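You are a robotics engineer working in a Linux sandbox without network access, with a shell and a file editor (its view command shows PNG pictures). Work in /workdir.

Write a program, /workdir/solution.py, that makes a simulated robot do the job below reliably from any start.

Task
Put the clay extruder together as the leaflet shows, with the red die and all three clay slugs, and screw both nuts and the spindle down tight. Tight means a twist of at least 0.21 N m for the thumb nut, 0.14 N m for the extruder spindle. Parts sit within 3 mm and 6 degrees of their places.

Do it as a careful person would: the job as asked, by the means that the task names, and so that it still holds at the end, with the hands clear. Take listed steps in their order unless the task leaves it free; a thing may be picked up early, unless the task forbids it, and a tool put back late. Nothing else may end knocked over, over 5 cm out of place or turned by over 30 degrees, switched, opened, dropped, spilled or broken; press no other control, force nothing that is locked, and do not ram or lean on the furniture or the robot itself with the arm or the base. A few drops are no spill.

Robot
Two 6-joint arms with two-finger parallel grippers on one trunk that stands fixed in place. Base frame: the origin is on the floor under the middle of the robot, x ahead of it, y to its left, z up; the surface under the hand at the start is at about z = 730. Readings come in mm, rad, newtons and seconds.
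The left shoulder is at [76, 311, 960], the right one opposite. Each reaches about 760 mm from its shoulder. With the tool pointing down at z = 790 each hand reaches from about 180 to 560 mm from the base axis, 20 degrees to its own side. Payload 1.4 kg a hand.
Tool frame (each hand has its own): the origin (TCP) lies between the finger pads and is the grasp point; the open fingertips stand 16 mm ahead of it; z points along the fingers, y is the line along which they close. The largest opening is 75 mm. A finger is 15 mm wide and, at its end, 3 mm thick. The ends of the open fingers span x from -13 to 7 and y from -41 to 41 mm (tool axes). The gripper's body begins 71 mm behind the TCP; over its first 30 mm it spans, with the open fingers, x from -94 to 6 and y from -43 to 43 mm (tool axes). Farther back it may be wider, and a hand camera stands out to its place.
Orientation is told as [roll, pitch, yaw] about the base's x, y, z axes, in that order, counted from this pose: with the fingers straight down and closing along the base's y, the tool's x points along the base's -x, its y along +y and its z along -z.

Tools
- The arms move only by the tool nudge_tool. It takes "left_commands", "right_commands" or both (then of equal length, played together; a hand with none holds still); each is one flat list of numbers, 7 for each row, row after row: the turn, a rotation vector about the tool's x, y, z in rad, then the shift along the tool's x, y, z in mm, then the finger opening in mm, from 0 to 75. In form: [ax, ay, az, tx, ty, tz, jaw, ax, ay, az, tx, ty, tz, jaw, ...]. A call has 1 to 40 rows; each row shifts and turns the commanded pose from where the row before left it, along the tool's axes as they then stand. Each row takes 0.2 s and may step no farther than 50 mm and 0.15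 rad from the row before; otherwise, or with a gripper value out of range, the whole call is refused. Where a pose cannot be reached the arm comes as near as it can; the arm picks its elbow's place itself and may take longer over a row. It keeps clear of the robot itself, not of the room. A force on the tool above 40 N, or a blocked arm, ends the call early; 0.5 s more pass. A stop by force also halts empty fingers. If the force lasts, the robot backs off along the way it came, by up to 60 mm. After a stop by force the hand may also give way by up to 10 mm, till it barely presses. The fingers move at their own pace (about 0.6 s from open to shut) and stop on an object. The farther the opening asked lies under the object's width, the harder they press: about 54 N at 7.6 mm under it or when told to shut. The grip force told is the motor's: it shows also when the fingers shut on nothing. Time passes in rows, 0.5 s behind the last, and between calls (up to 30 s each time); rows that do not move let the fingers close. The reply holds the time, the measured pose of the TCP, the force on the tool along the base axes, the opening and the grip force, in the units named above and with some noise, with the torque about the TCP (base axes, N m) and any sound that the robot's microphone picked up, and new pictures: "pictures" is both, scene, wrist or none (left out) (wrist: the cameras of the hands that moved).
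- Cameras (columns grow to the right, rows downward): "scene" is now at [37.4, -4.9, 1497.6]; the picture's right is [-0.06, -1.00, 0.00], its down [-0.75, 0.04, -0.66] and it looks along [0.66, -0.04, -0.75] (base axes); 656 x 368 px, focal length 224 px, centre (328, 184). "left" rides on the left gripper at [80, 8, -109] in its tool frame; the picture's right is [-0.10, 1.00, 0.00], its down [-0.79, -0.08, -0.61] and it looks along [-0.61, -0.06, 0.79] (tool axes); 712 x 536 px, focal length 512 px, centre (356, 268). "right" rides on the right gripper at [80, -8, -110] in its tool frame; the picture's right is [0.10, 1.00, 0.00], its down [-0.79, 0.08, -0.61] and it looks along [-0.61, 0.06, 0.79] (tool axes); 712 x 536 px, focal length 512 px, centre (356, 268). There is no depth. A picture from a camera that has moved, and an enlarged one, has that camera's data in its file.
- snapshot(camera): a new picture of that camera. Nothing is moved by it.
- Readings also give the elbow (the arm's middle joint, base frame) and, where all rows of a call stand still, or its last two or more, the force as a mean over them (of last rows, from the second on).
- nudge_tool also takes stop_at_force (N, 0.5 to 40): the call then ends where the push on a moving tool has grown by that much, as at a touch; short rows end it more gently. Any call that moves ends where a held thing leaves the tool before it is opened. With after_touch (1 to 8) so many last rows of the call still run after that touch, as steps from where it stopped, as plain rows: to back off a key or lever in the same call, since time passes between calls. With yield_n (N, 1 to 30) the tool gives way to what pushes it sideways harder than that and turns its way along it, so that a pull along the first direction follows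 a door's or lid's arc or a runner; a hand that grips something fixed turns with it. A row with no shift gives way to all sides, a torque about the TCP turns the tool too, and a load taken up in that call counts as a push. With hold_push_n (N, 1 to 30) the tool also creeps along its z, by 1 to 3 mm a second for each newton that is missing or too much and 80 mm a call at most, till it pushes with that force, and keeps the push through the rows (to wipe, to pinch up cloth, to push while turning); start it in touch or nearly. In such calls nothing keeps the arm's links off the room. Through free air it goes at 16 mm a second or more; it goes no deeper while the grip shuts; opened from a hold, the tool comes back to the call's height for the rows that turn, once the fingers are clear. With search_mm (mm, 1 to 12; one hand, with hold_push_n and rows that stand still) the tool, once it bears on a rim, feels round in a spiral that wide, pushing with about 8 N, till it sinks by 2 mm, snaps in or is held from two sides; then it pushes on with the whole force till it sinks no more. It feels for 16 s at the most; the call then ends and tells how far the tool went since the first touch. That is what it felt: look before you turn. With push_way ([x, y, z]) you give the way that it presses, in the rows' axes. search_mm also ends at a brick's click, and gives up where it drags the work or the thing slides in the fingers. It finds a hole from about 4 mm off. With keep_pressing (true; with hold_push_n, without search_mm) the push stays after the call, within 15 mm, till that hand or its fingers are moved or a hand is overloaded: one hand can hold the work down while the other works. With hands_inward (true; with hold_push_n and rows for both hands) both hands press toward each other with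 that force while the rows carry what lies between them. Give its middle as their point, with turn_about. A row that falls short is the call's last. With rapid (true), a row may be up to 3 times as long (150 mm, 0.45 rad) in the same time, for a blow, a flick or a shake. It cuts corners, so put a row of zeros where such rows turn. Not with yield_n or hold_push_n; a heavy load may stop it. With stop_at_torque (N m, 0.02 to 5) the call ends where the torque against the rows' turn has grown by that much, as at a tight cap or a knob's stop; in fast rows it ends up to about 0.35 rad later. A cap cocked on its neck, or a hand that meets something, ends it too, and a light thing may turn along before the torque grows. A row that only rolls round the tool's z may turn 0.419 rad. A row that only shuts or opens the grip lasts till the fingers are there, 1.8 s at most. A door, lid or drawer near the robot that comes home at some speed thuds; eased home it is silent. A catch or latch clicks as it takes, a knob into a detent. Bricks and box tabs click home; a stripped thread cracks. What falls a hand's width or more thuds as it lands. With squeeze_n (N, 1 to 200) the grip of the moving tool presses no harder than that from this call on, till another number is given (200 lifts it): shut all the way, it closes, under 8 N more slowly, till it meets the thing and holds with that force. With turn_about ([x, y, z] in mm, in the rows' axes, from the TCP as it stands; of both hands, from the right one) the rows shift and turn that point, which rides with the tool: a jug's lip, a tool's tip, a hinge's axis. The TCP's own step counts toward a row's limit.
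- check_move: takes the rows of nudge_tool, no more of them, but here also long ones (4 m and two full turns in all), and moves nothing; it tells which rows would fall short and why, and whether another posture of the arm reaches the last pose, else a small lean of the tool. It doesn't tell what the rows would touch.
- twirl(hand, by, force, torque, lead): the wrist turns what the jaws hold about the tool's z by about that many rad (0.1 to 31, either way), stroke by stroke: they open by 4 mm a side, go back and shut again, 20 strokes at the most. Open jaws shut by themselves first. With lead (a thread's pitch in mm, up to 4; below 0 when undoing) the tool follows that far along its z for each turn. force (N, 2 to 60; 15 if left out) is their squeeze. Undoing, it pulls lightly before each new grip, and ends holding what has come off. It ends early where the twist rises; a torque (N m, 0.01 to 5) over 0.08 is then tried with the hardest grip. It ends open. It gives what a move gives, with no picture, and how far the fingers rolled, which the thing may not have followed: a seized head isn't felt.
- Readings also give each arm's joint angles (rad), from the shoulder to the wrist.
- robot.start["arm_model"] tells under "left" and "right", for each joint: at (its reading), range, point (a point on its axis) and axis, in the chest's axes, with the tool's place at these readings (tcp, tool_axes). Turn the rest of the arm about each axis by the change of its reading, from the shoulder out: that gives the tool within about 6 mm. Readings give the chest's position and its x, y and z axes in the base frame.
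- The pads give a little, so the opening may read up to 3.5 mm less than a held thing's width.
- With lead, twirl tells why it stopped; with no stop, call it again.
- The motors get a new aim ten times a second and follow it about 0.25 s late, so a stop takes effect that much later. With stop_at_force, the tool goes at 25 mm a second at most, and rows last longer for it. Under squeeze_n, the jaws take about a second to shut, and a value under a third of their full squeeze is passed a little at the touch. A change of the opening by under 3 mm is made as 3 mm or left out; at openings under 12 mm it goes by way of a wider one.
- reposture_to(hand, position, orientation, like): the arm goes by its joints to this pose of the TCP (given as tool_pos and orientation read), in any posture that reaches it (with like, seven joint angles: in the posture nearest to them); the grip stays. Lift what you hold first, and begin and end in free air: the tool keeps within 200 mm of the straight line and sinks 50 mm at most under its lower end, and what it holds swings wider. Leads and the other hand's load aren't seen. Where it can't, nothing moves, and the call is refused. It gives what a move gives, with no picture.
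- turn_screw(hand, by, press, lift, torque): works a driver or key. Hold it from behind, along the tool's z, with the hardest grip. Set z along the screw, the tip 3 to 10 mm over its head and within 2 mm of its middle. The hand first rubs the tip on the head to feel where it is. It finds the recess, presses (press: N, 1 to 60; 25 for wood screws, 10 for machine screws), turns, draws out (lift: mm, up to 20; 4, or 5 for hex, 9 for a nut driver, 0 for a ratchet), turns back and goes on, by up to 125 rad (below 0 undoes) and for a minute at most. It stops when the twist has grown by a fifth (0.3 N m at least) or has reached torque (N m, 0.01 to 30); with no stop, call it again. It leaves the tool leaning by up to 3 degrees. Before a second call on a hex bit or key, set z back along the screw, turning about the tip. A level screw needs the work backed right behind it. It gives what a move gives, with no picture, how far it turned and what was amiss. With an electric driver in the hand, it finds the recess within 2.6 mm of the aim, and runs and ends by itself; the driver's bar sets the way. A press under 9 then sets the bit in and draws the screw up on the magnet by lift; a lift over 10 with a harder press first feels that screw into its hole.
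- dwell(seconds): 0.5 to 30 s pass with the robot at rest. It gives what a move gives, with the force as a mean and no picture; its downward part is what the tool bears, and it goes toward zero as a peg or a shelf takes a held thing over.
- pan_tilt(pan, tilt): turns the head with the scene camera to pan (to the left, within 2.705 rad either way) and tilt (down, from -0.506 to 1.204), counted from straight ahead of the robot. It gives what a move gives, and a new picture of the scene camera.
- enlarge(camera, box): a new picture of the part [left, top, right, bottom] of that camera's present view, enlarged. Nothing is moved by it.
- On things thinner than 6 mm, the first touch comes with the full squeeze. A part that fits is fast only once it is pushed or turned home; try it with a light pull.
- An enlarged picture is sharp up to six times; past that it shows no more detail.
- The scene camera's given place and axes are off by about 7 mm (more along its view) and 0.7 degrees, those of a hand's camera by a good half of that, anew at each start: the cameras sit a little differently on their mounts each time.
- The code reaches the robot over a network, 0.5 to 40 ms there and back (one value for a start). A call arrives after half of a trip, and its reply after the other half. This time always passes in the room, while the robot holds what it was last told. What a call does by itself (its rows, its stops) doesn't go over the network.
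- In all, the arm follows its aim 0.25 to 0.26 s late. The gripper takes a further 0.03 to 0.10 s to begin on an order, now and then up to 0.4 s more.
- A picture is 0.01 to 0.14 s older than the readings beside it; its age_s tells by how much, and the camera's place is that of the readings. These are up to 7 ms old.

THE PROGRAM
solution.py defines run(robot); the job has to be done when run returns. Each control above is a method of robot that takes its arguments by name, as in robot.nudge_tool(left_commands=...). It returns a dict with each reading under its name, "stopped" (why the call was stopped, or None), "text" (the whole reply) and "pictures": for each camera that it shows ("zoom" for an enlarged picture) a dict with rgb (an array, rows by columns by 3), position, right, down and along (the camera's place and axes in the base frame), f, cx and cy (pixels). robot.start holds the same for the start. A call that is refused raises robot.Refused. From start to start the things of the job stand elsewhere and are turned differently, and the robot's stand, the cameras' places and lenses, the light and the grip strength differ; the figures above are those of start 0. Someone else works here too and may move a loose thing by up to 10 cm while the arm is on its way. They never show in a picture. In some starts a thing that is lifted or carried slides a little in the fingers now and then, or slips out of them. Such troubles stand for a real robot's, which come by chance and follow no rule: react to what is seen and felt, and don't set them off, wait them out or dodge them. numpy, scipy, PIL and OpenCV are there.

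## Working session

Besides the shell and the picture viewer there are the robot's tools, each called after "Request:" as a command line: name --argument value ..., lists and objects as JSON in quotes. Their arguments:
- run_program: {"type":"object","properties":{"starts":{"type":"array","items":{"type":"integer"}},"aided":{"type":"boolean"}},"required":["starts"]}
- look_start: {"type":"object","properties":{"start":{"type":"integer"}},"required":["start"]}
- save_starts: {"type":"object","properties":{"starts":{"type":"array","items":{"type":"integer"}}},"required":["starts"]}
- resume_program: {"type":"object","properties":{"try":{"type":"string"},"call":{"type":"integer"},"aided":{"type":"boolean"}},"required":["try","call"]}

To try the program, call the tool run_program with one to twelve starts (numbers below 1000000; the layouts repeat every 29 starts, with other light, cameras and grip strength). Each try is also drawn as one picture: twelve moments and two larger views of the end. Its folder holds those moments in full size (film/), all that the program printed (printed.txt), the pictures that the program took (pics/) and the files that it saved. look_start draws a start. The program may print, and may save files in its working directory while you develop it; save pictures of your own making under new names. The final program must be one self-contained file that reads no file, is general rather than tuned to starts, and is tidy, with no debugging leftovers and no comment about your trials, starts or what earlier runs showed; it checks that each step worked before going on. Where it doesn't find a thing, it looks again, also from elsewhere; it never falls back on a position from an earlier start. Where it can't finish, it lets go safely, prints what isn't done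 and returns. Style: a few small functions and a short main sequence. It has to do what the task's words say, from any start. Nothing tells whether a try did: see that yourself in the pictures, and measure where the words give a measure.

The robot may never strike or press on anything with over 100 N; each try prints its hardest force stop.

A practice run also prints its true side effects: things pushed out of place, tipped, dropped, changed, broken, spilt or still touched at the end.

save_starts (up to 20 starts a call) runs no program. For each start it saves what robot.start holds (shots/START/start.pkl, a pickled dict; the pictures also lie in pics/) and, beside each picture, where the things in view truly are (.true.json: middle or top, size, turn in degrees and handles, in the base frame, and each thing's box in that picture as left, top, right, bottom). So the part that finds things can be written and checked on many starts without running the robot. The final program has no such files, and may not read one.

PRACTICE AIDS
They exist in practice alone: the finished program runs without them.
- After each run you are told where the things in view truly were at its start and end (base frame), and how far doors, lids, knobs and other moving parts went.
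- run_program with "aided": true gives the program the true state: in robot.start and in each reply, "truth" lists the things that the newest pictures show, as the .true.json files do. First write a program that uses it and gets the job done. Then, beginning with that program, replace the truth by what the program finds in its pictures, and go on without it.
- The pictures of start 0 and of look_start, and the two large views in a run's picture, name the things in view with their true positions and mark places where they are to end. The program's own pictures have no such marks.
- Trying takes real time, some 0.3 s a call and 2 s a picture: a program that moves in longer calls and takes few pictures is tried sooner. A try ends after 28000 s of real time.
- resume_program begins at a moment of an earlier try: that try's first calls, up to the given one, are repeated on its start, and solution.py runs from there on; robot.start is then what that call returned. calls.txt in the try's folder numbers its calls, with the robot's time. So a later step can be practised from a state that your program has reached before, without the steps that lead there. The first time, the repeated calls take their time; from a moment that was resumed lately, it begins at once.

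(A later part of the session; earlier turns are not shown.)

```bash
cd /workdir && cat src/plan.py src/job.py dev/common.py dev/exp5.py
```

```text
from calib import *


# ---------------------------------------------------------------- choosing grips

Grip = collections.namedtuple("Grip", "width lowest squeeze")  # lowest: the fingertips' height over the part's foot
GRIPS = {"die": Grip(46, 5.5, 30), "barrel": Grip(55, 58, 40), "slug": Grip(38, 8, 6), "piston": Grip(22, 11, 30),
         "yoke": Grip(30, 2.5, 40), "nut": Grip(29, 4, 30), "spindle": Grip(44, 83, 50)}
PAD = pose((0, 0, 9))  # the middle of the fingertips' pads
PITCHES = np.r_[-90:-40:10, -40:-20:5, -20:40:10, 40:60:5, 60:101:10] * DEG
BACKS = ((0, 4), (12, 7), (30, 10), (55, 12), (85, 12), (120, 12))  # mm back from a grip, and the gap wanted there
Way = collections.namedtuple("Way", "merit grip back")


def grip_poses(kind, pitch, yaw, shallower=0.0):
    """Tool poses in a part's axes: the fingers close across its axis, and lean against it by the pitch."""
    height = GRIPS[kind].lowest + shallower + 6.5 * (abs(np.cos(pitch)) + abs(np.sin(pitch)))
    return turn(Z, yaw, np.multiply.outer(height, Z)) @ turn(Y, -pitch) @ pose(axes=DOWN) @ inv(PAD)


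def grip_table(kind):
    """All grips of a part. Those of one row differ only by a turn that the part doesn't mind."""
    pitch, shallower = (v.reshape(-1, 1) for v in np.meshgrid(PITCHES, [0, 2.5]))
    return grip_poses(kind, pitch, np.arange(0, 360, 180 if kind == "yoke" else 10) * DEG, shallower)


def backed(tool, distance):
    return tool @ pose((0, 0, -distance))


def ways_out(arm, tools, opening, least, ignore=(), limit=0.2):
    """For each tool pose: how easily (0 to 1) the open hand backs out of it, and how far it must go to be clear."""
    merit, back, live = np.ones(len(tools)), np.zeros(len(tools)), np.arange(len(tools))
    for distance, wanted in BACKS:
        q = arm.joints(backed(tools[live], distance))
        merit[live] = np.minimum(merit[live], joint_room(q) / 0.2)
        live, q = live[merit[live] > limit], q[merit[live] > limit]
        if not len(live):
            break
        gaps = arm.clearance(q, opening, ignore=ignore, enough=18.0)
        merit[live], back[live] = np.minimum(merit[live], gaps / wanted), distance
        live = live[(merit[live] > limit) & ((gaps < 18) | (distance < least))]
    merit[live] = 0
    return np.where(merit > limit, merit, 0), back


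def best_ways(arm, kind, place, grips, opening, least, ignore=(), hover=0.0):
    """For each row of grips, the best one for a part at this place."""
    tools = (place @ grips).reshape(-1, 4, 4)
    merit, back = ways_out(arm, tools, opening, least, ignore)
    if hover:
        good = np.flatnonzero(merit)
        above, further = ways_out(arm, shifted(tools[good], hover * Z), GRIPS[kind].width, least, ignore)
        merit[good], back[good] = np.minimum(merit[good], above), np.maximum(back[good], further)
    ease = 0.1 * np.minimum(joint_room(arm.joints(tools)), 0.8) - 0.03 * abs(arm.joints(tools)[:, 5])
    merit, back = (merit + (merit > 0) * ease).reshape(grips.shape[:2]), back.reshape(grips.shape[:2])
    return [Way(merit[row, i], grips[row, i], back[row, i]) for row, i in enumerate(merit.argmax(1))]
from plan import *


# ---------------------------------------------------------------- handling a part

def refit(world, views, group, spread, least=0.4):
    """Corrects the poses of a rigid group of things, if the pictures bear it out."""
    found = fit(views, group, spread, [t for t in world.things if t not in group])
    log('  refit', group[0].kind, round(found.score, 2), gap(pose(group[0].middle), found.move @ pose(group[0].middle)) / [1, 1, 1, DEG, DEG, DEG])
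    if found.score >= least:
        for thing in group:
            thing.pose = found.move @ thing.pose
    return found.score >= least


def choose(world, part, goal, hover):
    """The arm and the ways to take a part and to put it at the goal with one and the same grip."""
    grips, width, choices = grip_table(part.kind), GRIPS[part.kind].width, []
    for arm in world.arms:
        puts = best_ways(arm, part.kind, goal, grips, width + 4, 30, [part], hover)
        rows = [row for row, put in enumerate(puts) if put.merit]
        takes = best_ways(arm, part.kind, part.pose, grips[rows], width + 14, 55) if rows else []
        choices += [(min(take.merit, puts[row].merit) + 0.2 * (take.merit + puts[row].merit) - 0.15 * (row >= len(PITCHES)), arm, take, puts[row])
                    for row, take in zip(rows, takes) if take.merit]
    return max(choices, key=lambda c: c[0]) if choices else None


def see_load(arm, view):
    """Corrects where the load sits in the fingers."""
    held = arm.load.at(arm.tool @ arm.load.pose)
    pad = apply(arm.tool @ PAD, np.zeros(3))
    axes = arm.tool[:3, :3]
    found = fit([view], [held], spread_of([2.5, 0.5, 2.5], [0.7, 4, 0.7], axes), arm.world.things, pivot=pad)
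    log('  load', round(found.score, 2), gap(pose(pad), found.move @ pose(pad)) @ np.kron(np.eye(2), axes) / [1, 1, 1, DEG, DEG, DEG])
    if found.score < 0.35:
        raise Trouble(f"the {held.kind} isn't in the fingers as it should be")
    arm.load.pose = inv(arm.tool) @ found.move @ held.pose


def take(arm, part, way):
    world, grip = arm.world, GRIPS[part.kind]
    arm.set_jaw(grip.width + 14)
    arm.travel(arm.joints(backed(part.pose @ way.grip, way.back)))
    if not refit(world, [arm.view()], [part], spread_of([4, 4, 2], [1.5, 1.5, 2 if part.kind == "yoke" else 0.01], part.pose[:3, :3])):
        raise Trouble(f"the {part.kind} isn't where it was")
    tool = part.pose @ way.grip
    arm.glide(backed(tool, 10))
    log('  miss', gap(arm.tool, backed(tool, 10))[:3])
    arm.glide(tool, 4)
    log('  miss', gap(arm.tool, tool)[:3])
    arm.settle(tool)
    log('  miss', gap(arm.tool, tool)[:3])
    before = arm.tool
    arm.set_jaw(0, squeeze_n=grip.squeeze)
    log('  moved', gap(before, arm.tool)[:3], arm.opening)
    if abs(arm.opening - grip.width) > 4:
        raise Trouble(f"the fingers didn't close on the {part.kind}")
    world.things.remove(part)
    arm.load = Thing(part.kind, inv(arm.tool) @ part.pose, resting=False)
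    arm.load.pose[1, 3] -= apply(arm.load.pose, inv(part.pose)[:3] @ (tool @ PAD)[:, 3])[1]
    arm.glide(shifted(arm.tool, 30 * Z), 6)
    see_load(arm, arm.view())


def tool_for(arm, goal, like):
    """The tool pose that holds the load at the goal, turned about the goal's axis to be nearest the given one."""
    held = inv(goal) @ like @ arm.load.pose
    if arm.load.kind == "yoke":
        angle = np.pi * (held[0, 0] < 0)
    else:
        angle = np.arctan2(held[1, 0] - held[0, 1], held[0, 0] + held[1, 1])
    return goal @ turn(Z, angle) @ inv(arm.load.pose)


def mounted(world):
    return [world.one("stand")] + [t for t in world.things if not t.resting]


def bring(arm, seat, way, hover):
    """Brings the load over its seat on the stand. Gives the tool pose at which it will sit there."""
    world, stand = arm.world, arm.world.one("stand")
    tool = tool_for(arm, stand.pose @ seat, stand.pose @ seat @ way.grip)
    arm.travel(arm.joints(backed(shifted(tool, hover * Z), way.back)))
    for last in (False, True):
        view = arm.view()
        see_load(arm, view)
        view.blockers.append(arm.load.at(arm.tool @ arm.load.pose))
        refit(world, [view], mounted(world), spread_of([1.5, 1.5, 1.5], [0.2, 0.2, 0.4]))
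        tool = tool_for(arm, stand.pose @ seat, tool)
        arm.glide(shifted(tool, hover * Z), 8)
        arm.settle(shifted(tool, hover * Z))
        log('  miss', gap(arm.tool, shifted(tool, hover * Z)) / [1, 1, 1, DEG, DEG, DEG])
    return tool


def lower(arm, tool, hover, extra=3):
    for height in np.arange(hover - 2.5, -extra - 0.1, -2.5):
        arm.glide(shifted(tool, height * Z), 3)
        log('  lower', height, gap(tool, arm.tool) / [1, 1, 1, DEG, DEG, DEG], arm.reading("wrist_force"))
        if arm.tool[2, 3] - tool[2, 3] > height + 3.5:
            break


def let_go(arm, back):
    part = arm.load.at(arm.tool @ arm.load.pose)
    here = arm.tool
    arm.set_jaw(arm.opening + 5)
    log('  opened', gap(here, arm.tool)[:3])
    arm.load = None
    arm.world.things.append(part)
    arm.glide(backed(here, back), 6)
    return part
from job import *
import pickle, time, traceback
np.set_printoptions(suppress=True, precision=2, linewidth=200)
LOG = []
LOGF = open('log.txt', 'w') if __name__ != 'common' else None
def log(*a):
    print(*a, file=LOGF, flush=True)
class Proxy:
    def __init__(s, robot): s._r = robot; s.start = robot.start; s.Refused = robot.Refused; s.n = 0; s.truth = robot.start.get('truth')
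    def __getattr__(s, name):
        def f(**k):
            t = time.time(); r = getattr(s._r, name)(**k); s.n += 1
            LOG.append((name, k, {a: (b if a != 'pictures' else {c: {x: y for x, y in p.items() if x != 'rgb'} for c, p in b.items()}) for a, b in r.items()}))
            if r.get('truth'): s.truth = r['truth']
            h = 'left' if 'left_commands' in k or k.get('hand') == 'left' or k.get('camera') == 'left' else 'right'
            o = {a: (len(b) // 7 if 'commands' in a else b) for a, b in k.items()}
            extra = ' | '.join(l for l in r['text'].split('\n') if not l.startswith(('clock','left_','right_','chest','head pan','truth')) and 'joints allow' not in l)[:400]
            log(f"#{s.n} {name} {o} t={r.get('clock')} {r.get(h+'_tool_pos')} F{r.get(h+'_wrist_force')} M{r.get(h+'_wrist_torque')} o={r.get(h+'_opening')} g={r.get(h+'_finger_force')} {r.get('stopped')} {extra} [{time.time()-t:.1f}s]")
            return r
        return f
def truth_things(truth):
    out = []
    for t in truth:
        k = t['name'].split()[-1]
        if k not in SHAPES: continue
        T = turn(Z, t['yaw'] * DEG, t['centre']) @ pose((0, 0, -t['size'][2] / 2))
        th = Thing(k, T); th.tilt = t['tilt']; out.append(th)
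        if k == 'board': out.append(Thing('holder', T @ pose((287, -37, 12))))
    return out
def truth_world(w):
    w.things = truth_things(w.robot.truth + [t for t in w.robot.start['truth'] if not any(t['name'] == u['name'] and norm(np.subtract(t['centre'], u['centre'])) < 9 for u in w.robot.truth)]) + [Thing('table', pose((600, 0, 730)))]
    b = w.one('board').pose[:3, 3]
    w.things.append(Thing('leaflet', pose(b + [330, -100, 0])))
def mk(p, yaw=0, pitch=0, roll=0):
    return turn(Z, yaw * DEG, p) @ turn(Y, -pitch * DEG) @ turn(X, roll * DEG) @ pose(axes=DOWN)
def park(arm): arm.travel(arm.joints(mk([270, 450 * arm.side, 1000], 35 * arm.side)))
def show(T): return f"{T[:3,3]} z{T[:3,2]/DEG} yaw {heading(T[:3,0])/DEG:.1f}"
def run(robot):
    p = Proxy(robot)
    try: main(p)
    except Exception: print(traceback.format_exc()[-900:])
    pickle.dump(LOG, open('log.pkl', 'wb'))
def setup(robot, arms=(0, 1)):
    w = World(robot)
    for a in w.arms: park(a)
    v = w.head.view(); truth_world(w)
    cal = Calibration(w)
    for th in cal.anchors: cal.anchors[th] = (cal.anchors[th][0], spread_of([.3, .3, .1], [.05, .05, .3]))
    c = v.project(w.one('stand').middle)
    log(cal.add(w.head.view([c[0] - 90, c[1] - 50, c[0] + 90, c[1] + 50])))
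    for i in arms:
        t = time.process_time(); calibrate(cal, w.arms[i]); park(w.arms[i])
        log('cal', time.process_time() - t, w.arms[i].errors, norm(cal.misses(cal.x)))
    pickle.dump(([a.errors for a in w.arms], [a.mount for a in w.arms], w.head.errors), open('cal.pkl', 'wb'))
    return w
def resume(robot, path):
    errors, mounts, head = pickle.load(open(path + '/cal.pkl', 'rb'))
    first = robot.start
    robot.start = dict(first, pictures={n: dict(position=[0, 0, 0], right=[1, 0, 0], down=[0, 1, 0], along=[0, 0, 1]) for n in ('left', 'right')})
    w = World(robot); robot.start = first
    for a, e, m in zip(w.arms, errors, mounts): a.errors, a.mount = e, m
    w.head.errors = head
    return w
def checkpoint(w, tag):
    n = w.robot.n
    pickle.dump(([(a.errors, a.mount, a.jaw, a.load and (a.load.kind, a.load.pose)) for a in w.arms], w.head.errors,
                 [(t.kind, t.pose, t.resting, t.__dict__.get('tag')) for t in w.things], n), open(f'state_{tag}.pkl', 'wb'))
    log('CHECKPOINT', tag, n); print('checkpoint', tag, n)
def restore(robot, path):
    arms, head, things, n = pickle.load(open('/workdir/runs/' + path, 'rb'))
    first = robot.start; robot.n = n
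    robot.start = dict(first, pictures={n: dict(position=[0, 0, 0], right=[1, 0, 0], down=[0, 1, 0], along=[0, 0, 1]) for n in ('left', 'right')})
    w = World(robot); robot.start = first; w.head.errors = head
    for a, (e, m, j, l) in zip(w.arms, arms): a.errors, a.mount, a.jaw, a.load = e, m, j, l and Thing(*l, resting=False)
    for k, T, r, tag in things: w.things.append(Thing(k, T, resting=r)); w.things[-1].tag = tag
    return w
def true_of(w, kind, near):
    c = [t for t in w.robot.truth or [] if t['name'].endswith(kind)]
    if c:
        t = min(c, key=lambda t: norm(np.subtract(t['centre'], near))); return t['centre'], t['yaw'], t['tilt']
def step(w, kind, x, z, hover, near=None, extra=3):
    st = w.one('stand'); seat = pose((x, 0, z))
    part = [t for t in w.things if t.kind == kind and t.resting]
    part = min(part, key=lambda t: norm(t.middle[:2] - near)) if near else part[0]
    merit, arm, a, b = choose(w, part, st.pose @ seat, hover)
    log('STEP', kind, arm.name, merit, a.merit, b.merit, a.back, b.back, 'pitch', np.arctan2(-a.grip[2, 0], -a.grip[2, 2]) / DEG, show(part.pose @ a.grip))
    for o in w.arms:
        if o is not arm and o.tool[0, 3] > 300: park(o)
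    take(arm, part, a); log('  truth', true_of(w, kind, arm.tool[:3, 3]), apply(arm.tool @ arm.load.pose, arm.load.shape.middle))
    tool = bring(arm, seat, b, hover); log('  truth', true_of(w, kind, arm.tool[:3, 3]), apply(arm.tool @ arm.load.pose, arm.load.shape.middle), st.pose[:3, 3])
    checkpoint(w, f'{kind}{x}_hover')
    lower(arm, tool, hover, extra)
    part = let_go(arm, max(b.back, 55))
    v = arm.view(); log('  truth', true_of(w, kind, st.middle), part.middle)
    if kind == 'slug': w.things.remove(part)
    else: part.pose = st.pose @ seat; refit(w, [v], [part], spread_of([1, 1, 3], [2, 2, .01]))
    checkpoint(w, f'{kind}{x}_done')
def main(robot):
    w = restore(robot, '014_start22/state_cal.pkl')
    step(w, 'die', 0, 52, 8, (514, 345))
    step(w, 'barrel', 0, 56, 16)
    for k in range(3): step(w, 'slug', 0, 134, 12, extra=0)
    step(w, 'piston', 0, 132, 14)
    step(w, 'yoke', 0, 159, 30)
```

View /workdir/runs/015_start22/film.png

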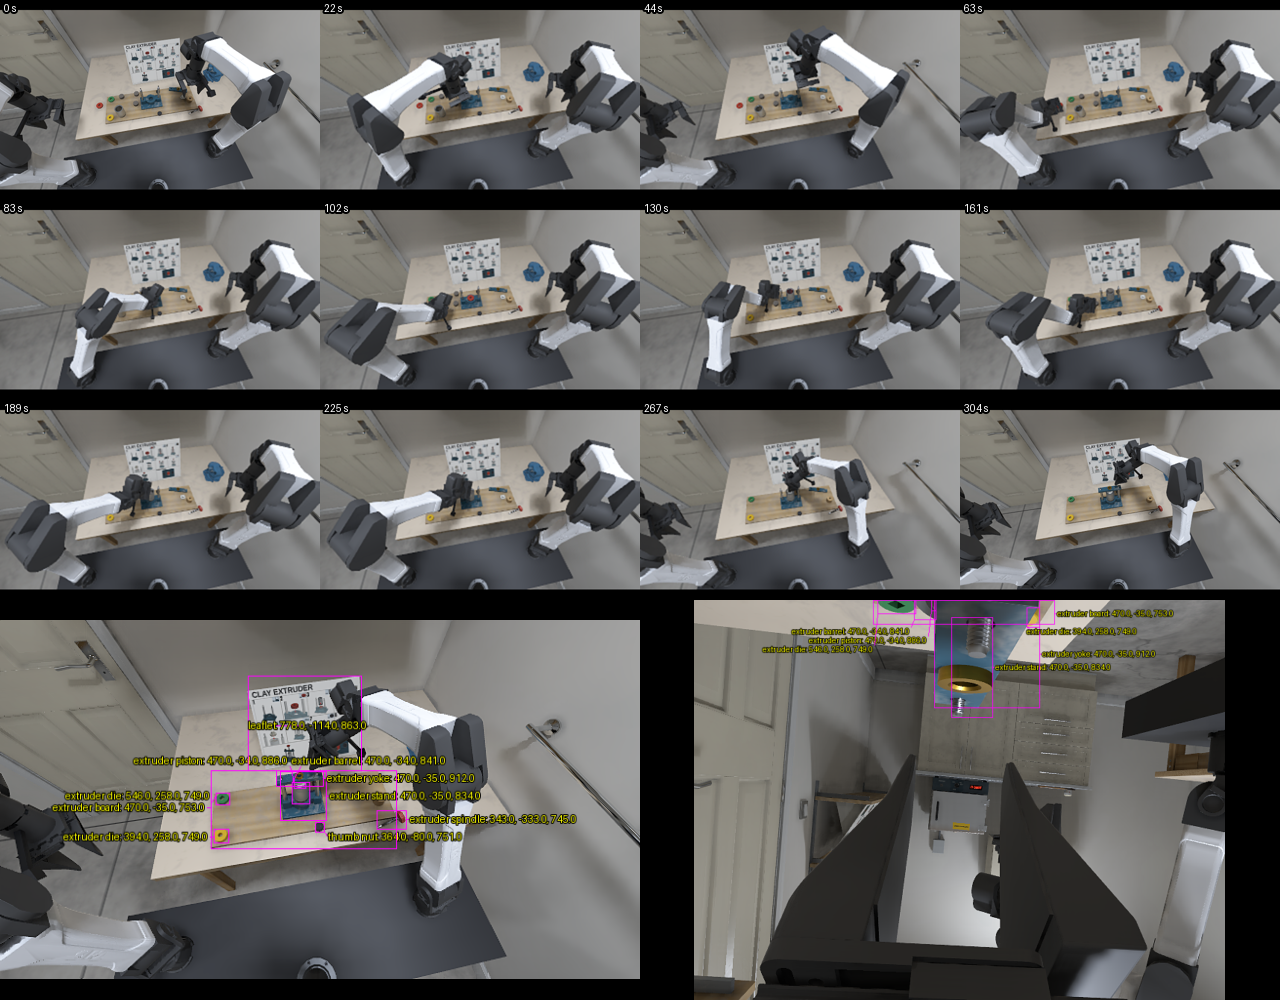

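```bash
cd /workdir && ls runs/015_start22 runs/015_start22/pics | head -80; tail -30 runs/015_start22/log.txt | cut -c1-260; cat tools/build.py; cat tools/dv.py
```

```text
runs/015_start22:
calls.txt
film
film.png
log.pkl
log.txt
pics
printed.txt
solution.py
state_barrel0_done.pkl
state_barrel0_hover.pkl
state_die0_done.pkl
state_die0_hover.pkl
state_piston0_done.pkl
state_piston0_hover.pkl
state_slug0_done.pkl
state_slug0_hover.pkl
state_yoke0_done.pkl
state_yoke0_hover.pkl

runs/015_start22/pics:
047_left.json
047_left.png
057_left.json
057_left.png
060_left.json
060_left.png
066_left.json
066_left.png
076_left.json
076_left.png
079_left.json
079_left.png
089_left.json
089_left.png
091_left.json
091_left.png
098_left.json
098_left.png
112_left.json
112_left.png
115_left.json
115_left.png
123_left.json
123_left.png
126_left.json
126_left.png
131_left.json
131_left.png
141_left.json
141_left.png
145_left.json
145_left.png
155_left.json
155_left.png
157_left.json
157_left.png
164_left.json
164_left.png
177_left.json
177_left.png
180_left.json
180_left.png
190_left.json
190_left.png
192_left.json
192_left.png
199_left.json
199_left.png
212_left.json
212_left.png
217_right.json
217_right.png
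225_right.json
225_right.png
228_right.json
228_right.png
234_right.json
234_right.png
246_right.json
#231 nudge_tool {'right_commands': 1} t=292.6 [467.0, -42.6, 949.5] F[-1.2, 0.2, -4.6] M[-0.01, -0.02, 0.0] o=29.9 g=33.9 None  [2.5s]
  miss [ 0.08 -0.45  0.06  0.01  0.01  0.15]
#232 snapshot {'camera': 'right'} t=None None FNone MNone o=None g=None None taken [1.2s]
  load 0.8 [ 0.21 -0.07 -0.37  0.12 -0.13 -0.18]
  refit stand 0.66 [ 0.67  1.15  0.28 -0.04 -0.08  0.23]
#233 nudge_tool {'right_commands': 1} t=293.8 [467.3, -41.9, 950.3] F[-1.3, -0.5, -4.2] M[-0.02, 0.03, -0.01] o=29.9 g=34.0 None  [3.8s]
#234 nudge_tool {'right_commands': 1} t=294.5 [467.9, -41.2, 951.1] F[-1.0, -0.1, -4.6] M[0.01, 0.03, 0.02] o=29.9 g=34.2 None  [2.8s]
#235 nudge_tool {'right_commands': 1} t=295.2 [466.8, -40.6, 949.7] F[0.0, 0.1, -2.7] M[-0.02, 0.02, -0.02] o=29.9 g=34.7 None  [3.1s]
#236 nudge_tool {'right_commands': 1} t=295.9 [467.5, -41.6, 949.1] F[-2.3, -0.4, -4.3] M[0.04, 0.05, 0.0] o=29.9 g=34.2 None  [3.0s]
#237 nudge_tool {'right_commands': 1} t=296.6 [467.6, -41.7, 949.2] F[-2.0, -0.2, -3.5] M[-0.01, 0.05, 0.02] o=29.9 g=34.3 None  [2.9s]
  miss [-0.02  0.23  0.65 -0.07 -0.05 -0.09]
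  truth ([470.0, -32.0, 941.0], -90.0, 2) [469.22 -31.6  943.25] [471.94 -33.31 745.12]
CHECKPOINT yoke0_hover 237
#238 nudge_tool {'right_commands': 1} t=297.3 [467.0, -41.5, 946.2] F[1.3, -0.3, -3.9] M[0.0, 0.03, 0.05] o=29.9 g=34.2 None  [3.9s]
  lower 27.5 [-0.56 -0.07 26.35 -0.22  0.03 -0.24] [ 1.3 -0.3 -3.9]
#239 nudge_tool {'right_commands': 1} t=298.0 [467.5, -42.2, 945.7] F[-0.2, -0.6, -4.0] M[-0.01, 0.01, 0.01] o=29.9 g=34.1 None  [4.7s]
  lower 25.0 [-0.04 -0.75 25.85 -0.17 -0.02  0.06] [-0.2 -0.6 -4. ]
#240 nudge_tool {'right_commands': 2} t=298.9 [466.8, -40.9, 945.0] F[-0.1, -2.2, -1.1] M[0.05, 0.02, 0.05] o=29.9 g=34.1 None  [6.4s]
  lower 22.5 [-0.76  0.53 25.15  0.06 -0.02  0.05] [-0.1 -2.2 -1.1]
#241 nudge_tool {'right_commands': 2} t=299.8 [466.9, -41.1, 943.2] F[-1.0, -5.0, 2.5] M[0.15, 0.02, 0.1] o=29.9 g=34.5 None  [6.1s]
  lower 20.0 [-0.67  0.29 23.35  0.6   0.13  0.1 ] [-1.  -5.   2.5]
#242 nudge_tool {'right_commands': 2} t=300.7 [467.2, -40.6, 941.8] F[-3.3, -8.6, 6.7] M[0.02, 0.01, 0.04] o=29.9 g=34.5 None  [5.9s]
  lower 17.5 [-0.35  0.77 21.92  0.65  0.43  0.11] [-3.3 -8.6  6.7]
#243 nudge_tool {'right_commands': 1} t=301.6 [470.7, -36.6, 939.4] F[-0.2, 0.3, -0.1] M[-0.04, 0.01, 0.0] o=34.9 g=0.2 None  [3.6s]
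  opened [ 3.43  4.01 -2.24]
#244 nudge_tool {'right_commands': 10} t=304.1 [468.5, -84.4, 972.0] F[0.4, -1.0, -1.5] M[-0.02, 0.0, 0.03] o=34.9 g=0.1 None  [5.0s]
#245 snapshot {'camera': 'right'} t=None None FNone MNone o=None g=None None taken [1.4s]
  truth ([470.0, -35.0, 912.0], -90.0, 0) [468.8  -30.52 935.87]
  refit yoke 0.8 [ 0.57 -1.45 -1.58  0.92  1.04 -0.  ]
CHECKPOINT yoke0_done 245
import sys,re
"""build.py main.py [final]: concatenates the modules into solution.py"""
import os
order=['geom','kin','vision','arm','calib','survey','plan','job']
out=[]
names=[f'/workdir/src/{n}.py' for n in order if os.path.exists(f'/workdir/src/{n}.py')]+sys.argv[1:]
for n in names:
    s=re.sub(r'^from \w+ import \*\n','',open(n).read(),flags=re.M).strip('\n')
    out.append(s)
open('/workdir/solution.py','w').write('\n\n\n'.join(out)+'\n')
compile(open('/workdir/solution.py').read(),'solution.py','exec');print('built',sum(o.count('\n')+3 for o in out),'lines')
import sys,json,glob,pickle,os,time
sys.path.insert(0,'/workdir/src')
from arm import *
np.set_printoptions(suppress=True,precision=2,linewidth=200)
class Fixed:
    errors=None
    def camera_at(s,T,e): return T
def mkview(rgb,T,f=512,blockers=()): return View(dict(rgb=rgb,f=f,cx=rgb.shape[1]/2,cy=rgb.shape[0]/2),Fixed(),T,list(blockers))
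def loadpic(path):
    pic=json.load(open(path.replace('.png','.json')));pic['rgb']=cv2.imread(path)[...,::-1].copy();return pic
def draw(v,things,scale=1,others=(),im=None,col=None,gamma=1):
    if im is None: im=cv2.resize(((v.rgb[...,::-1]/255.)**gamma*255).astype(np.uint8),None,fx=scale,fy=scale,interpolation=cv2.INTER_CUBIC)
    for t in things:
        p,d,w=visible_edges(v,[t],[o for o in list(things)+list(others) if o is not t])
        for q in (v.project(p)+.5)*scale-.5: cv2.circle(im,tuple(np.round(q*16).astype(int)),13,col or (0,255,0),-1,cv2.LINE_AA,4)
    return im
def tile(ims,cols,out='/tmp/m.png'):
    h=max(i.shape[0] for i in ims);w=max(i.shape[1] for i in ims);rows=(len(ims)+cols-1)//cols
    M=np.zeros((rows*h,cols*w,3),np.uint8)
    for k,i in enumerate(ims): M[k//cols*h:k//cols*h+i.shape[0],k%cols*w:k%cols*w+i.shape[1]]=i
    cv2.imwrite(out,M)
```

```bash
cd /workdir && cat dev/feas.py dev/offline.py; cat tools/ls_truth.py; python tools/ls_truth.py | head -70
```

```text
import sys,json,pickle,time;sys.path.insert(0,'/workdir/src');sys.path.insert(0,'/workdir/dev')
from plan import *
from common import *
class Fake:
    def __init__(s,n):
        s.start=pickle.load(open(f'/workdir/shots/{n}/start.pkl','rb'));s.truth=json.load(open(f'/workdir/shots/{n}/pics/000_scene.true.json'))['things'];s.start['truth']=[]
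        if not any('board' in t['name'] for t in s.truth):
            d=[t for t in s.truth if 'die' in t['name']][1]['centre'];s.truth.append(dict(name='board',centre=[d[0]+76,d[1]-293,753],size=[660,220,46],yaw=-90,tilt=0))
        for h,y in(('left',1),('right',-1)): s.start[h+'_tool_pos']=[270,450*y,1000];s.start[h+'_orientation']=[0,0,.6*y]
SEATS=[('die',0,52,8),('barrel',0,56,16),('slug',0,132.5,14),('piston',0,132,14),('yoke',0,159,30),('nut',56,176,12),('nut',-56,176,12),('spindle',0,161,24)]
if __name__=='__main__':
  for n in map(int,sys.argv[1:]):
    w=World(Fake(n));truth_world(w);st=w.one('stand');w.things=[t for t in w.things if t.kind in('stand','board','table','leaflet')]
    print('START',n,st.pose[:2,3],round(heading(st.pose[:3,0])/DEG));t0=time.time()
    for kind,x,z,hov in SEATS:
        goal=st.pose@pose((x,0,z));G=grip_table(kind);out=f'  {kind:8s}'
        for a in w.arms:
            W=best_ways(a,kind,goal,G,GRIPS[kind].width+7,30,hover=hov);m=np.array([v.merit for v in W]).reshape(2,-1).max(0)
            out+=' |'+''.join('.' if v<=0 else str(min(int(v*10),9)) for v in m)+'|'
        print(out)
        if kind!='slug': w.things.append(Thing(kind,goal))
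    print(round(time.time()-t0,1))
import sys,json,pickle,time,builtins;sys.path.insert(0,'/workdir/src');sys.path.insert(0,'/workdir/dev');sys.path.insert(0,'/workdir/tools')
builtins.log=print
from common import *
class Still:
    def __init__(s,run,n=None):
        L=pickle.load(open(f'/workdir/runs/{run}/log.pkl','rb'));s.L=L
        s.start=[r for _,_,r in L[:n] if 'left_tool_pos' in r][-1]
def offline(run,tag,n=None): return restore(Still(run,n),f'{run}/state_{tag}.pkl')
import json,pickle
for s in range(29):
    t=json.load(open(f'shots/{s}/pics/000_scene.true.json'))['things']
    st=pickle.load(open(f'shots/{s}/start.pkl','rb'))
    print('START',s,'L',st['left_tool_pos'],'R',st['right_tool_pos'],st['head pan, tilt'], st['chest position'], st['pictures']['scene']['f'],st['pictures']['left']['f'])
    for x in t:
        print('   ',x['name'].replace('extruder ',''),[int(v) for v in x['centre']],int(x['yaw']),x['tilt'],end=';')
    print()
START 0 L [257.3, 467.1, 982.0] R [317.2, -104.7, 983.1] [-0.058, 0.852] [-0.0, 0.0, 960.0] 224.5 512.0
    stand [470, 65, 834] -90 0;    die [495, 441, 737] -55 0;    barrel [414, 272, 784] -76 0;    clay slug [437, 181, 753] 84 0;    clay slug [559, 174, 753] -71 0;    clay slug [487, 249, 753] -36 0;    piston [346, -147, 748] -51 26;    yoke [561, -13, 752] 90 0;    thumb nut [439, -51, 751] -133 0;    thumb nut [473, -139, 751] -46 0;    spindle [402, -273, 750] 97 86;    die [394, 358, 749] -90 0;    board [470, 65, 753] -90 0;    die [546, 358, 749] -90 0;
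START 1 L [250.2, 475.7, 984.0] R [260.9, -82.9, 1012.8] [0.117, 0.956] [0.1, 0.2, 960.0] 262.9 512.0
    stand [566, 74, 834] -35 0;    die [543, 448, 737] -25 0;    barrel [445, 279, 784] -142 0;    clay slug [455, 197, 753] -90 0;    clay slug [535, 195, 753] -90 0;    clay slug [528, 269, 753] -108 0;    piston [397, -98, 748] 32 27;    yoke [523, -107, 752] 152 0;    thumb nut [399, 2, 744] 96 49;    thumb nut [421, 116, 751] 148 0;    spindle [481, -284, 750] 153 86;    die [444, 358, 749] -90 0;    board [520, 65, 753] -90 0;    die [596, 358, 749] -90 0;
START 2 L [276.6, 438.7, 982.7] R [296.7, -153.3, 983.0] [0.021, 0.97] [-0.2, 0.1, 960.0] 300.1 512.0
    stand [520, -35, 834] -90 0;    die [477, 348, 737] -23 0;    barrel [565, 181, 784] 109 0;    clay slug [430, 48, 753] -28 0;    clay slug [451, 149, 753] -111 0;    clay slug [643, 152, 748] -139 27;    piston [400, -227, 749] 80 32;    yoke [618, -233, 752] 9 0;    thumb nut [429, -70, 751] 113 0;    thumb nut [641, -25, 744] 118 49;    spindle [561, -381, 751] -73 70;    die [444, 258, 749] -90 0;    board [520, -35, 753] -90 0;    die [596, 258, 749] -90 0;
START 3 L [273.3, 283.5, 1009.9] R [273.2, -2.6, 983.3] [0.22, 1.019] [-0.0, -0.0, 959.9] 272.1 512.0
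    stand [470, 115, 834] -90 0;    die [398, 325, 749] 63 0;    barrel [443, 493, 772] 131 0;    clay slug [380, 242, 753] 59 0;    clay slug [461, 239, 753] 167 0;    clay slug [543, 302, 753] 16 0;    piston [347, -38, 748] -59 26;    yoke [571, -43, 752] -131 0;    thumb nut [381, 175, 751] -1 0;    thumb nut [368, 95, 751] -179 0;    spindle [471, -161, 757] -20 78;    die [394, 408, 749] -90 0;    board [470, 115, 753] -90 0;    die [546, 408, 749] -90 0;
START 4 L [256.7, 468.9, 983.4] R [315.2, -111.4, 984.5] [0.145, 1.007] [-0.0, 0.1, 959.9] 248.1 512.0
    stand [442, 25, 834] 83 0;    die [393, 225, 749] 106 0;    barrel [430, 376, 772] 95 0;    clay slug [395, 149, 753] -177 0;    clay slug [593, 206, 748] -130 27;    clay slug [480, 195, 753] 45 0;    piston [566, 10, 753] -177 0;    yoke [589, -101, 750] -106 17;    thumb nut [559, -226, 751] -156 0;    thumb nut [348, -73, 742] -77 21;    spindle [518, -326, 750] -43 86;    die [394, 308, 749] -90 0;    board [470, 15, 753] -90 0;    die [546, 308, 749] -90 0;
START 5 L [258.9, 461.3, 1025.1] R [302.1, -142.3, 1016.8] [0.084, 1.018] [0.0, -0.0, 960.1] 246.8 512.0
    stand [470, 15, 834] -90 0;    die [469, 364, 743] -66 18;    barrel [463, 225, 784] 63 0;    clay slug [627, 108, 741] 35 0;    clay slug [534, 186, 753] -91 0;    clay slug [595, 179, 747] 131 24;    piston [365, -70, 753] -58 0;    yoke [572, -142, 752] -29 0;    thumb nut [434, -127, 751] 165 0;    thumb nut [591, -45, 744] -97 50;    spindle [478, -259, 757] -73 78;    die [394, 308, 749] -90 0;    board [470, 15, 753] -90 0;    die [546, 308, 749] -90 0;
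START 6 L [250.9, 473.9, 983.3] R [314.6, -112.4, 984.1] [0.127, 0.846] [0.3, -0.1, 959.9] 242.9 512.0
    stand [510, 89, 834] 5 0;    die [466, 445, 737] 107 0;    barrel [468, 291, 784] 115 0;    clay slug [633, 157, 741] 19 0;    clay slug [516, 189, 753] -153 0;    clay slug [558, 288, 753] -89 0;    piston [362, -169, 753] -117 0;    yoke [576, -153, 752] 85 0;    thumb nut [373, -16, 751] 30 0;    thumb nut [430, -55, 751] -91 0;    spindle [373, -254, 750] 70 86;    die [394, 358, 749] -90 0;    board [470, 65, 753] -90 0;    die [546, 358, 749] -90 0;
START 7 L [292.8, 162.2, 983.1] R [270.5, -43.9, 983.1] [-0.061, 1.155] [-0.0, 0.0, 960.2] 230.6 512.0
    stand [420, 115, 834] -90 0;    die [420, 408, 749] -90 0;    barrel [385, 326, 784] -90 0;    clay slug [500, 344, 753] 153 0;    clay slug [526, 210, 753] -12 0;    clay slug [422, 242, 753] -27 0;    piston [539, 111, 750] -3 36;    yoke [526, -85, 752] -41 0;    thumb nut [422, -20, 751] 90 0;    thumb nut [299, -77, 744] -69 47;    spindle [440, -263, 745] -66 78;    board [420, 115, 753] -90 0;    die [344, 408, 749] -90 0;    die [496, 408, 749] -90 0;
START 8 L [228.5, 493.5, 1008.3] R [269.7, -45.7, 983.1] [-0.152, 1.089] [-0.0, -0.0, 960.0] 267.3 512.0
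    stand [420, 69, 834] -91 0;    die [429, 405, 746] -132 28;    barrel [337, 282, 784] 166 0;    clay slug [564, 270, 741] 145 0;    clay slug [460, 217, 753] -110 0;    clay slug [488, 291, 753] 90 0;    piston [297, 38, 749] 148 28;    yoke [519, -148, 752] 157 0;    thumb nut [524, 99, 751] -74 0;    thumb nut [522, -6, 751] 82 0;    spindle [356, -288, 750] -126 86;    board [420, 69, 753] -91 0;    die [351, 363, 749] -91 0;    die [503, 360, 749] -91 0;
START 9 L [250.0, 475.1, 982.1] R [269.6, -447.0, 980.9] [0.0, 0.944] [-0.0, 0.2, 960.0] 286.3 512.0
    stand [517, 11, 834] -94 0;    die [485, 378, 737] 27 0;    barrel [495, 224, 784] -94 0;    clay slug [486, 148, 753] -25 0;    clay slug [568, 182, 753] -160 0;    clay slug [637, 180, 753] 42 0;    piston [635, -40, 749] -63 30;    yoke [631, -190, 745] 87 25;    thumb nut [438, 94, 751] -93 0;    thumb nut [412, -101, 751] -16 0;    spindle [509, -275, 757] -55 78;    die [459, 309, 749] -94 0;
START 10 L [256.2, 465.4, 981.3] R [311.0, -122.5, 983.7] [0.171, 1.04] [0.1, 0.1, 960.0] 258.8 512.0
    stand [470, 15, 834] -90 0;    die [430, 374, 737] 86 0;    barrel [450, 224, 784] -84 0;    clay slug [568, 138, 753] -56 0;    clay slug [456, 144, 753] -107 0;    clay slug [540, 208, 753] 59 0;    piston [374, 25, 753] -96 0;    yoke [573, -191, 752] 138 0;    thumb nut [402, -114, 751] -70 0;    thumb nut [348, -142, 742] -151 20;    spindle [428, -229, 757] 24 78;    die [394, 308, 749] -90 0;    board [470, 15, 753] -90 0;    die [546, 308, 749] -90 0;
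START 11 L [240.9, 483.4, 982.2] R [276.4, -436.5, 981.0] [-0.164, 1.112] [-0.0, 0.0, 959.9] 302.5 512.0
    stand [468, 87, 834] -173 0;    die [465, 408, 744] 153 21;    barrel [453, 285, 784] 23 0;    clay slug [401, 185, 753] -160 0;    clay slug [579, 211, 753] -83 0;    clay slug [485, 194, 753] -170 0;    piston [410, -109, 753] 12 0;    yoke [538, -125, 752] -93 0;    thumb nut [348, 78, 742] 79 21;    thumb nut [591, -150, 744] 37 48;    spindle [401, -318, 745] 24 78;    die [394, 358, 749] -90 0;    die [546, 358, 749] -90 0;
START 12 L [299.5, 147.5, 983.3] R [315.5, -111.8, 983.0] [-0.099, 0.977] [-0.1, 0.1, 959.9] 242.8 512.0
    stand [520, -35, 834] -90 0;    die [526, 339, 737] -83 0;    barrel [434, 184, 784] -20 0;    clay slug [592, 100, 753] 122 0;    clay slug [675, 155, 741] -51 0;    clay slug [570, 170, 753] -90 0;    piston [419, 92, 753] 119 0;    yoke [531, -174, 752] 8 0;    thumb nut [418, -13, 751] -1 0;    thumb nut [615, -99, 751] -59 0;    spindle [587, -385, 751] -45 70;    die [444, 258, 749] -90 0;    board [520, -35, 753] -90 0;    die [596, 258, 749] -90 0;
START 13 L [266.3, 452.0, 1016.5] R [305.0, -135.4, 984.0] [0.016, 0.981] [-0.1, -0.0, 960.1] 225.8 512.0
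    stand [565, -21, 834] -12 0;    die [564, 379, 737] 174 0;    barrel [485, 226, 784] -90 0;    clay slug [467, 133, 753] 70 0;    clay slug [669, 99, 741] 48 0;    clay slug [624, 177, 753] 134 0;    piston [396, -130, 748] 22 26;    yoke [618, -217, 752] 76 0;    thumb nut [420, 51, 751] -100 0;    thumb nut [517, -194, 751] -13 0;    spindle [472, -374, 745] -173 78;    die [444, 308, 749] -90 0;    board [520, 15, 753] -90 0;    die [596, 308, 749] -90 0;
START 14 L [319.4, 98.6, 983.3] R [326.9, -222.0, 983.3] [-0.138, 1.045] [-0.0, -0.0, 959.9] 293.3 512.0
    stand [420, -85, 834] -90 0;    die [432, 291, 737] -74 0;    barrel [385, 126, 784] -90 0;    clay slug [542, 26, 748] 113 27;    clay slug [473, 53, 753] -116 0;    clay slug [335, 9, 753] -3 0;    piston [521, -68, 753] 17 0;    yoke [536, -307, 751] -35 10;    thumb nut [541, -150, 744] 74 50;    thumb nut [294, -83, 745] -90 90;    spindle [295, -342, 751] 169 70;    die [344, 208, 749] -90 0;    board [420, -85, 753] -90 0;    die [496, 208, 749] -90 0;    leaflet [740, -178, 863] -91 0;
START 15 L [319.0, 233.6, 1017.9] R [272.9, -13.4, 983.5] [0.079, 1.068] [0.0, 0.3, 960.0] 230.2 512.0
    stand [420, 115, 834] -90 0;    die [420, 408, 749] -90 0;    barrel [410, 486, 772] -81 0;    clay slug [359, 309, 753] 9 0;    clay slug [551, 297, 741] -98 0;    clay slug [467, 273, 753] 174 0;    piston [313, -41, 753] 126 0;    yoke [505, -116, 752] 171 0;    thumb nut [516, 160, 751] -12 0;    thumb nut [297, 101, 742] -179 20;    spindle [340, -288, 745] 172 78;    board [420, 115, 753] -90 0;    die [344, 408, 749] -90 0;    die [496, 408, 749] -90 0;
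START 16 L [288.5, 418.5, 1003.3] R [290.9, -163.8, 983.3] [-0.182, 0.993] [-0.0, -0.1, 960.0] 287.6 512.0
    stand [470, -85, 834] -90 0;    die [426, 274, 737] 18 0;    barrel [507, 299, 772] 69 0;    clay slug [427, 85, 753] 8 0;    clay slug [485, 45, 753] -90 0;    clay slug [617, 87, 741] -125 0;    piston [350, -131, 749] 101 33;    yoke [596, -234, 750] -152 8;    thumb nut [392, -279, 751] 106 0;    thumb nut [465, -230, 751] 113 0;    spindle [473, -374, 757] 108 78;    board [470, -85, 753] -90 0;    die [394, 208, 749] -90 0;    die [546, 208, 749] -90 0;
START 17 L [245.4, 474.2, 1018.0] R [310.4, -125.6, 984.1] [-0.122, 0.979] [-0.2, 0.1, 960.1] 292.9 512.0
    stand [520, 56, 834] -21 0;    die [482, 435, 737] -124 0;    barrel [419, 274, 784] -65 0;    clay slug [406, 195, 753] -90 0;    clay slug [497, 191, 753] 164 0;    clay slug [563, 185, 753] -15 0;    piston [410, -177, 753] -37 0;    yoke [571, -71, 752] -166 0;    thumb nut [368, 136, 751] 97 0;    thumb nut [460, -102, 751] -52 0;    spindle [436, -332, 745] -40 78;    die [395, 356, 749] -90 0;    board [471, 63, 753] -90 0;    die [547, 356, 749] -90 0;
START 18 L [250.9, 471.6, 982.7] R [308.0, -129.1, 984.2] [0.176, 1.07] [0.0, -0.0, 959.7] 233.1 512.0
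    stand [465, -10, 834] 90 0;    die [379, 228, 749] 159 0;    barrel [434, 387, 772] 16 0;    clay slug [604, 131, 741] 82 0;    clay slug [516, 130, 753] -85 0;    clay slug [590, 209, 749] -61 37;    piston [571, 61, 753] 77 0;    yoke [416, -172, 752] -59 0;    thumb nut [352, -35, 742] 98 21;    thumb nut [552, -36, 751] 44 0;    spindle [374, -321, 749] 125 84;    die [394, 299, 749] -89 0;    board [473, 7, 753] -89 0;    die [546, 300, 749] -89 0;
START 19 L [273.1, 448.4, 981.2] R [336.7, -205.9, 983.4] [-0.147, 1.101] [0.1, 0.1, 960.0] 276.0 512.0
    stand [420, -35, 834] -90 0;    die [420, 258, 749] -90 0;    barrel [445, 340, 772] -64 0;    clay slug [479, 185, 753] 150 0;    clay slug [580, 113, 741] 5 0;    clay slug [539, 52, 749] 36 35;    piston [301, -32, 750] -157 34;    yoke [524, -281, 752] -31 0;    thumb nut [542, -146, 742] 95 21;    thumb nut [325, -261, 751] -150 0;    spindle [353, -404, 750] 119 86;    board [420, -35, 753] -90 0;    die [344, 258, 749] -90 0;    die [496, 258, 749] -90 0;
START 20 L [282.4, 428.2, 983.0] R [333.3, -211.7, 984.3] [-0.234, 0.88] [0.1, -0.0, 960.0] 226.0 512.0
    stand [438, -15, 834] -7 0;    die [448, 342, 737] -13 0;    barrel [385, 176, 784] -90 0;    clay slug [355, 97, 753] -90 0;    clay slug [554, 125, 741] -68 0;    clay slug [466, 100, 753] -94 0;    piston [297, -233, 748] 121 26;    yoke [450, -182, 752] -127 0;    thumb nut [347, -152, 751] -79 0;    thumb nut [542, -182, 742] 68 21;    spindle [432, -365, 751] -127 70;    die [344, 258, 749] -90 0;    board [420, -35, 753] -90 0;    die [496, 258, 749] -90 0;    leaflet [703, -150, 863] -97 0;
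START 21 L [255.4, 469.4, 982.6] R [317.4, -104.0, 983.4] [0.204, 1.044] [0.0, -0.0, 960.0] 265.5 512.0
    stand [470, 65, 834] -90 0;    die [488, 427, 737] 129 0;    barrel [435, 276, 784] -90 0;    clay slug [590, 204, 749] -13 33;    clay slug [522, 212, 753] 3 0;    clay slug [424, 183, 753] 3 0;    piston [436, -131, 753] -155 0;    yoke [568, -152, 752] -164 0;    thumb nut [433, -61, 751] 76 0;    thumb nut [568, 140, 751] -21 0;    spindle [441, -291, 750] 42 86;    die [394, 358, 749] -90 0;    board [470, 65, 753] -90 0;    die [546, 358, 749] -90 0;
START 22 L [286.4, 424.4, 980.8] R [318.2, -233.2, 1022.3] [-0.171, 1.009] [-0.2, -0.1, 960.1] 239.0 512.0
    stand [470, -35, 834] -90 0;    die [514, 345, 737] 115 0;    barrel [412, 181, 784] -1 0;    clay slug [561, 67, 753] -175 0;    clay slug [474, 78, 753] -179 0;    clay slug [556, 180, 753] -168 0;    piston [471, -280, 753] 167 0;    yoke [544, -261, 752] -108 0;    thumb nut [364, -80, 751] -88 0;    thumb nut [552, -101, 751] 1 0;    spindle [343, -333, 745] 148 78;    die [394, 258, 749] -90 0;    board [470, -35, 753] -90 0;    die [546, 258, 749] -90 0;
START 23 L [268.9, 447.8, 1022.5] R [248.3, -470.8, 1013.5] [0.051, 1.011] [0.2, 0.1, 960.0] 274.9 512.0
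    stand [494, 23, 834] 96 0;    die [456, 344, 749] 0 0;    barrel [502, 233, 784] -66 0;    clay slug [490, 154, 753] -101 0;    clay slug [608, 156, 741] 18 0;    clay slug [395, 165, 753] 91 0;    piston [442, -163, 753] -133 0;    yoke [374, -3, 752] 80 0;    thumb nut [512, -214, 751] 108 0;    thumb nut [508, -131, 751] 70 0;    spindle [360, -302, 751] -112 70;    die [394, 308, 749] -90 0;    die [546, 308, 749] -90 0;
START 24 L [263.5, 458.5, 982.8] R [298.6, -149.2, 984.3] [0.038, 0.946] [0.1, -0.1, 959.8] 279.4 512.0
    stand [586, 20, 834] 125 0;    die [506, 399, 737] -107 0;    barrel [496, 241, 784] 175 0;    clay slug [425, 187, 753] 65 0;    clay slug [535, 145, 753] -90 0;    clay slug [583, 201, 753] -103 0;    piston [400, -134, 749] -165 34;    yoke [591, -222, 752] 58 0;    thumb nut [458, -46, 751] -174 0;    thumb nut [398, -222, 742] 58 21;    spindle [429, -331, 750] 11 86;    die [444, 308, 749] -90 0;    board [520, 15, 753] -90 0;    die [596, 308, 749] -90 0;
START 25 L [300.1, 144.2, 984.6] R [309.3, -126.1, 984.3] [0.033, 0.974] [0.1, -0.1, 959.8] 274.9 512.0
    stand [538, 2, 834] -26 0;    die [468, 356, 745] -51 23;    barrel [373, 222, 784] 13 0;    clay slug [607, 178, 741] 138 0;    clay slug [504, 158, 753] 30 0;    clay slug [520, 220, 753] -90 0;    piston [405, -51, 753] 82 0;    yoke [579, -207, 752] -28 0;    thumb nut [371, -184, 751] 79 0;    thumb nut [348, -67, 742] -93 21;    spindle [571, -377, 745] 139 78;    die [394, 308, 749] -90 0;    board [470, 15, 753] -90 0;
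START 26 L [256.7, 467.4, 980.7] R [265.5, -457.0, 983.0] [-0.08, 0.977] [0.0, 0.1, 960.1] 247.1 512.0
    stand [470, 65, 834] -90 0;    die [470, 358, 749] -90 0;    barrel [435, 276, 784] -90 0;    clay slug [616, 232, 741] -83 0;    clay slug [588, 160, 749] -139 38;    clay slug [489, 191, 753] -115 0;    piston [348, -44, 749] 56 28;    yoke [590, -83, 750] 59 12;    thumb nut [497, -177, 751] -32 0;    thumb nut [349, 16, 744] 29 49;    spindle [526, -250, 757] 8 78;    die [394, 358, 749] -90 0;    die [546, 358, 749] -90 0;
START 27 L [284.0, 427.3, 983.7] R [323.7, -226.3, 984.2] [0.0, 0.962] [-0.0, -0.1, 960.0] 283.8 512.0
    stand [538, -100, 833] 178 1;    die [504, 348, 737] 97 0;    barrel [469, 278, 784] -2 0;    clay slug [402, 84, 753] 145 0;    clay slug [485, 95, 753] -90 0;    clay slug [579, 100, 753] 146 0;    piston [384, -211, 753] -31 0;    yoke [561, -267, 752] -113 0;    thumb nut [482, -193, 751] -23 0;    thumb nut [385, -122, 751] -170 0;    spindle [417, -291, 757] 20 78;    die [394, 258, 749] -90 0;    board [470, -35, 753] -90 0;    die [546, 258, 749] -90 0;
START 28 L [261.2, 457.8, 1027.0] R [307.9, -129.3, 983.3] [-0.007, 1.012] [-0.1, -0.1, 959.9] 223.0 512.0
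    stand [470, -35, 834] -90 0;    die [470, 258, 749] -90 0;    barrel [487, 341, 772] 170 0;    clay slug [379, 126, 753] -106 0;    clay slug [573, 93, 753] -80 0;    clay slug [547, 156, 753] 139 0;    piston [348, 29, 749] 122 28;    yoke [543, -271, 752] 130 0;    thumb nut [367, -55, 751] 45 0;    thumb nut [371, -277, 751] 136 0;    spindle [467, -466, 745] 65 78;    board [470, -35, 753] -90 0;    die [394, 258, 749] -90 0;    die [546, 258, 749] -90 0;
```

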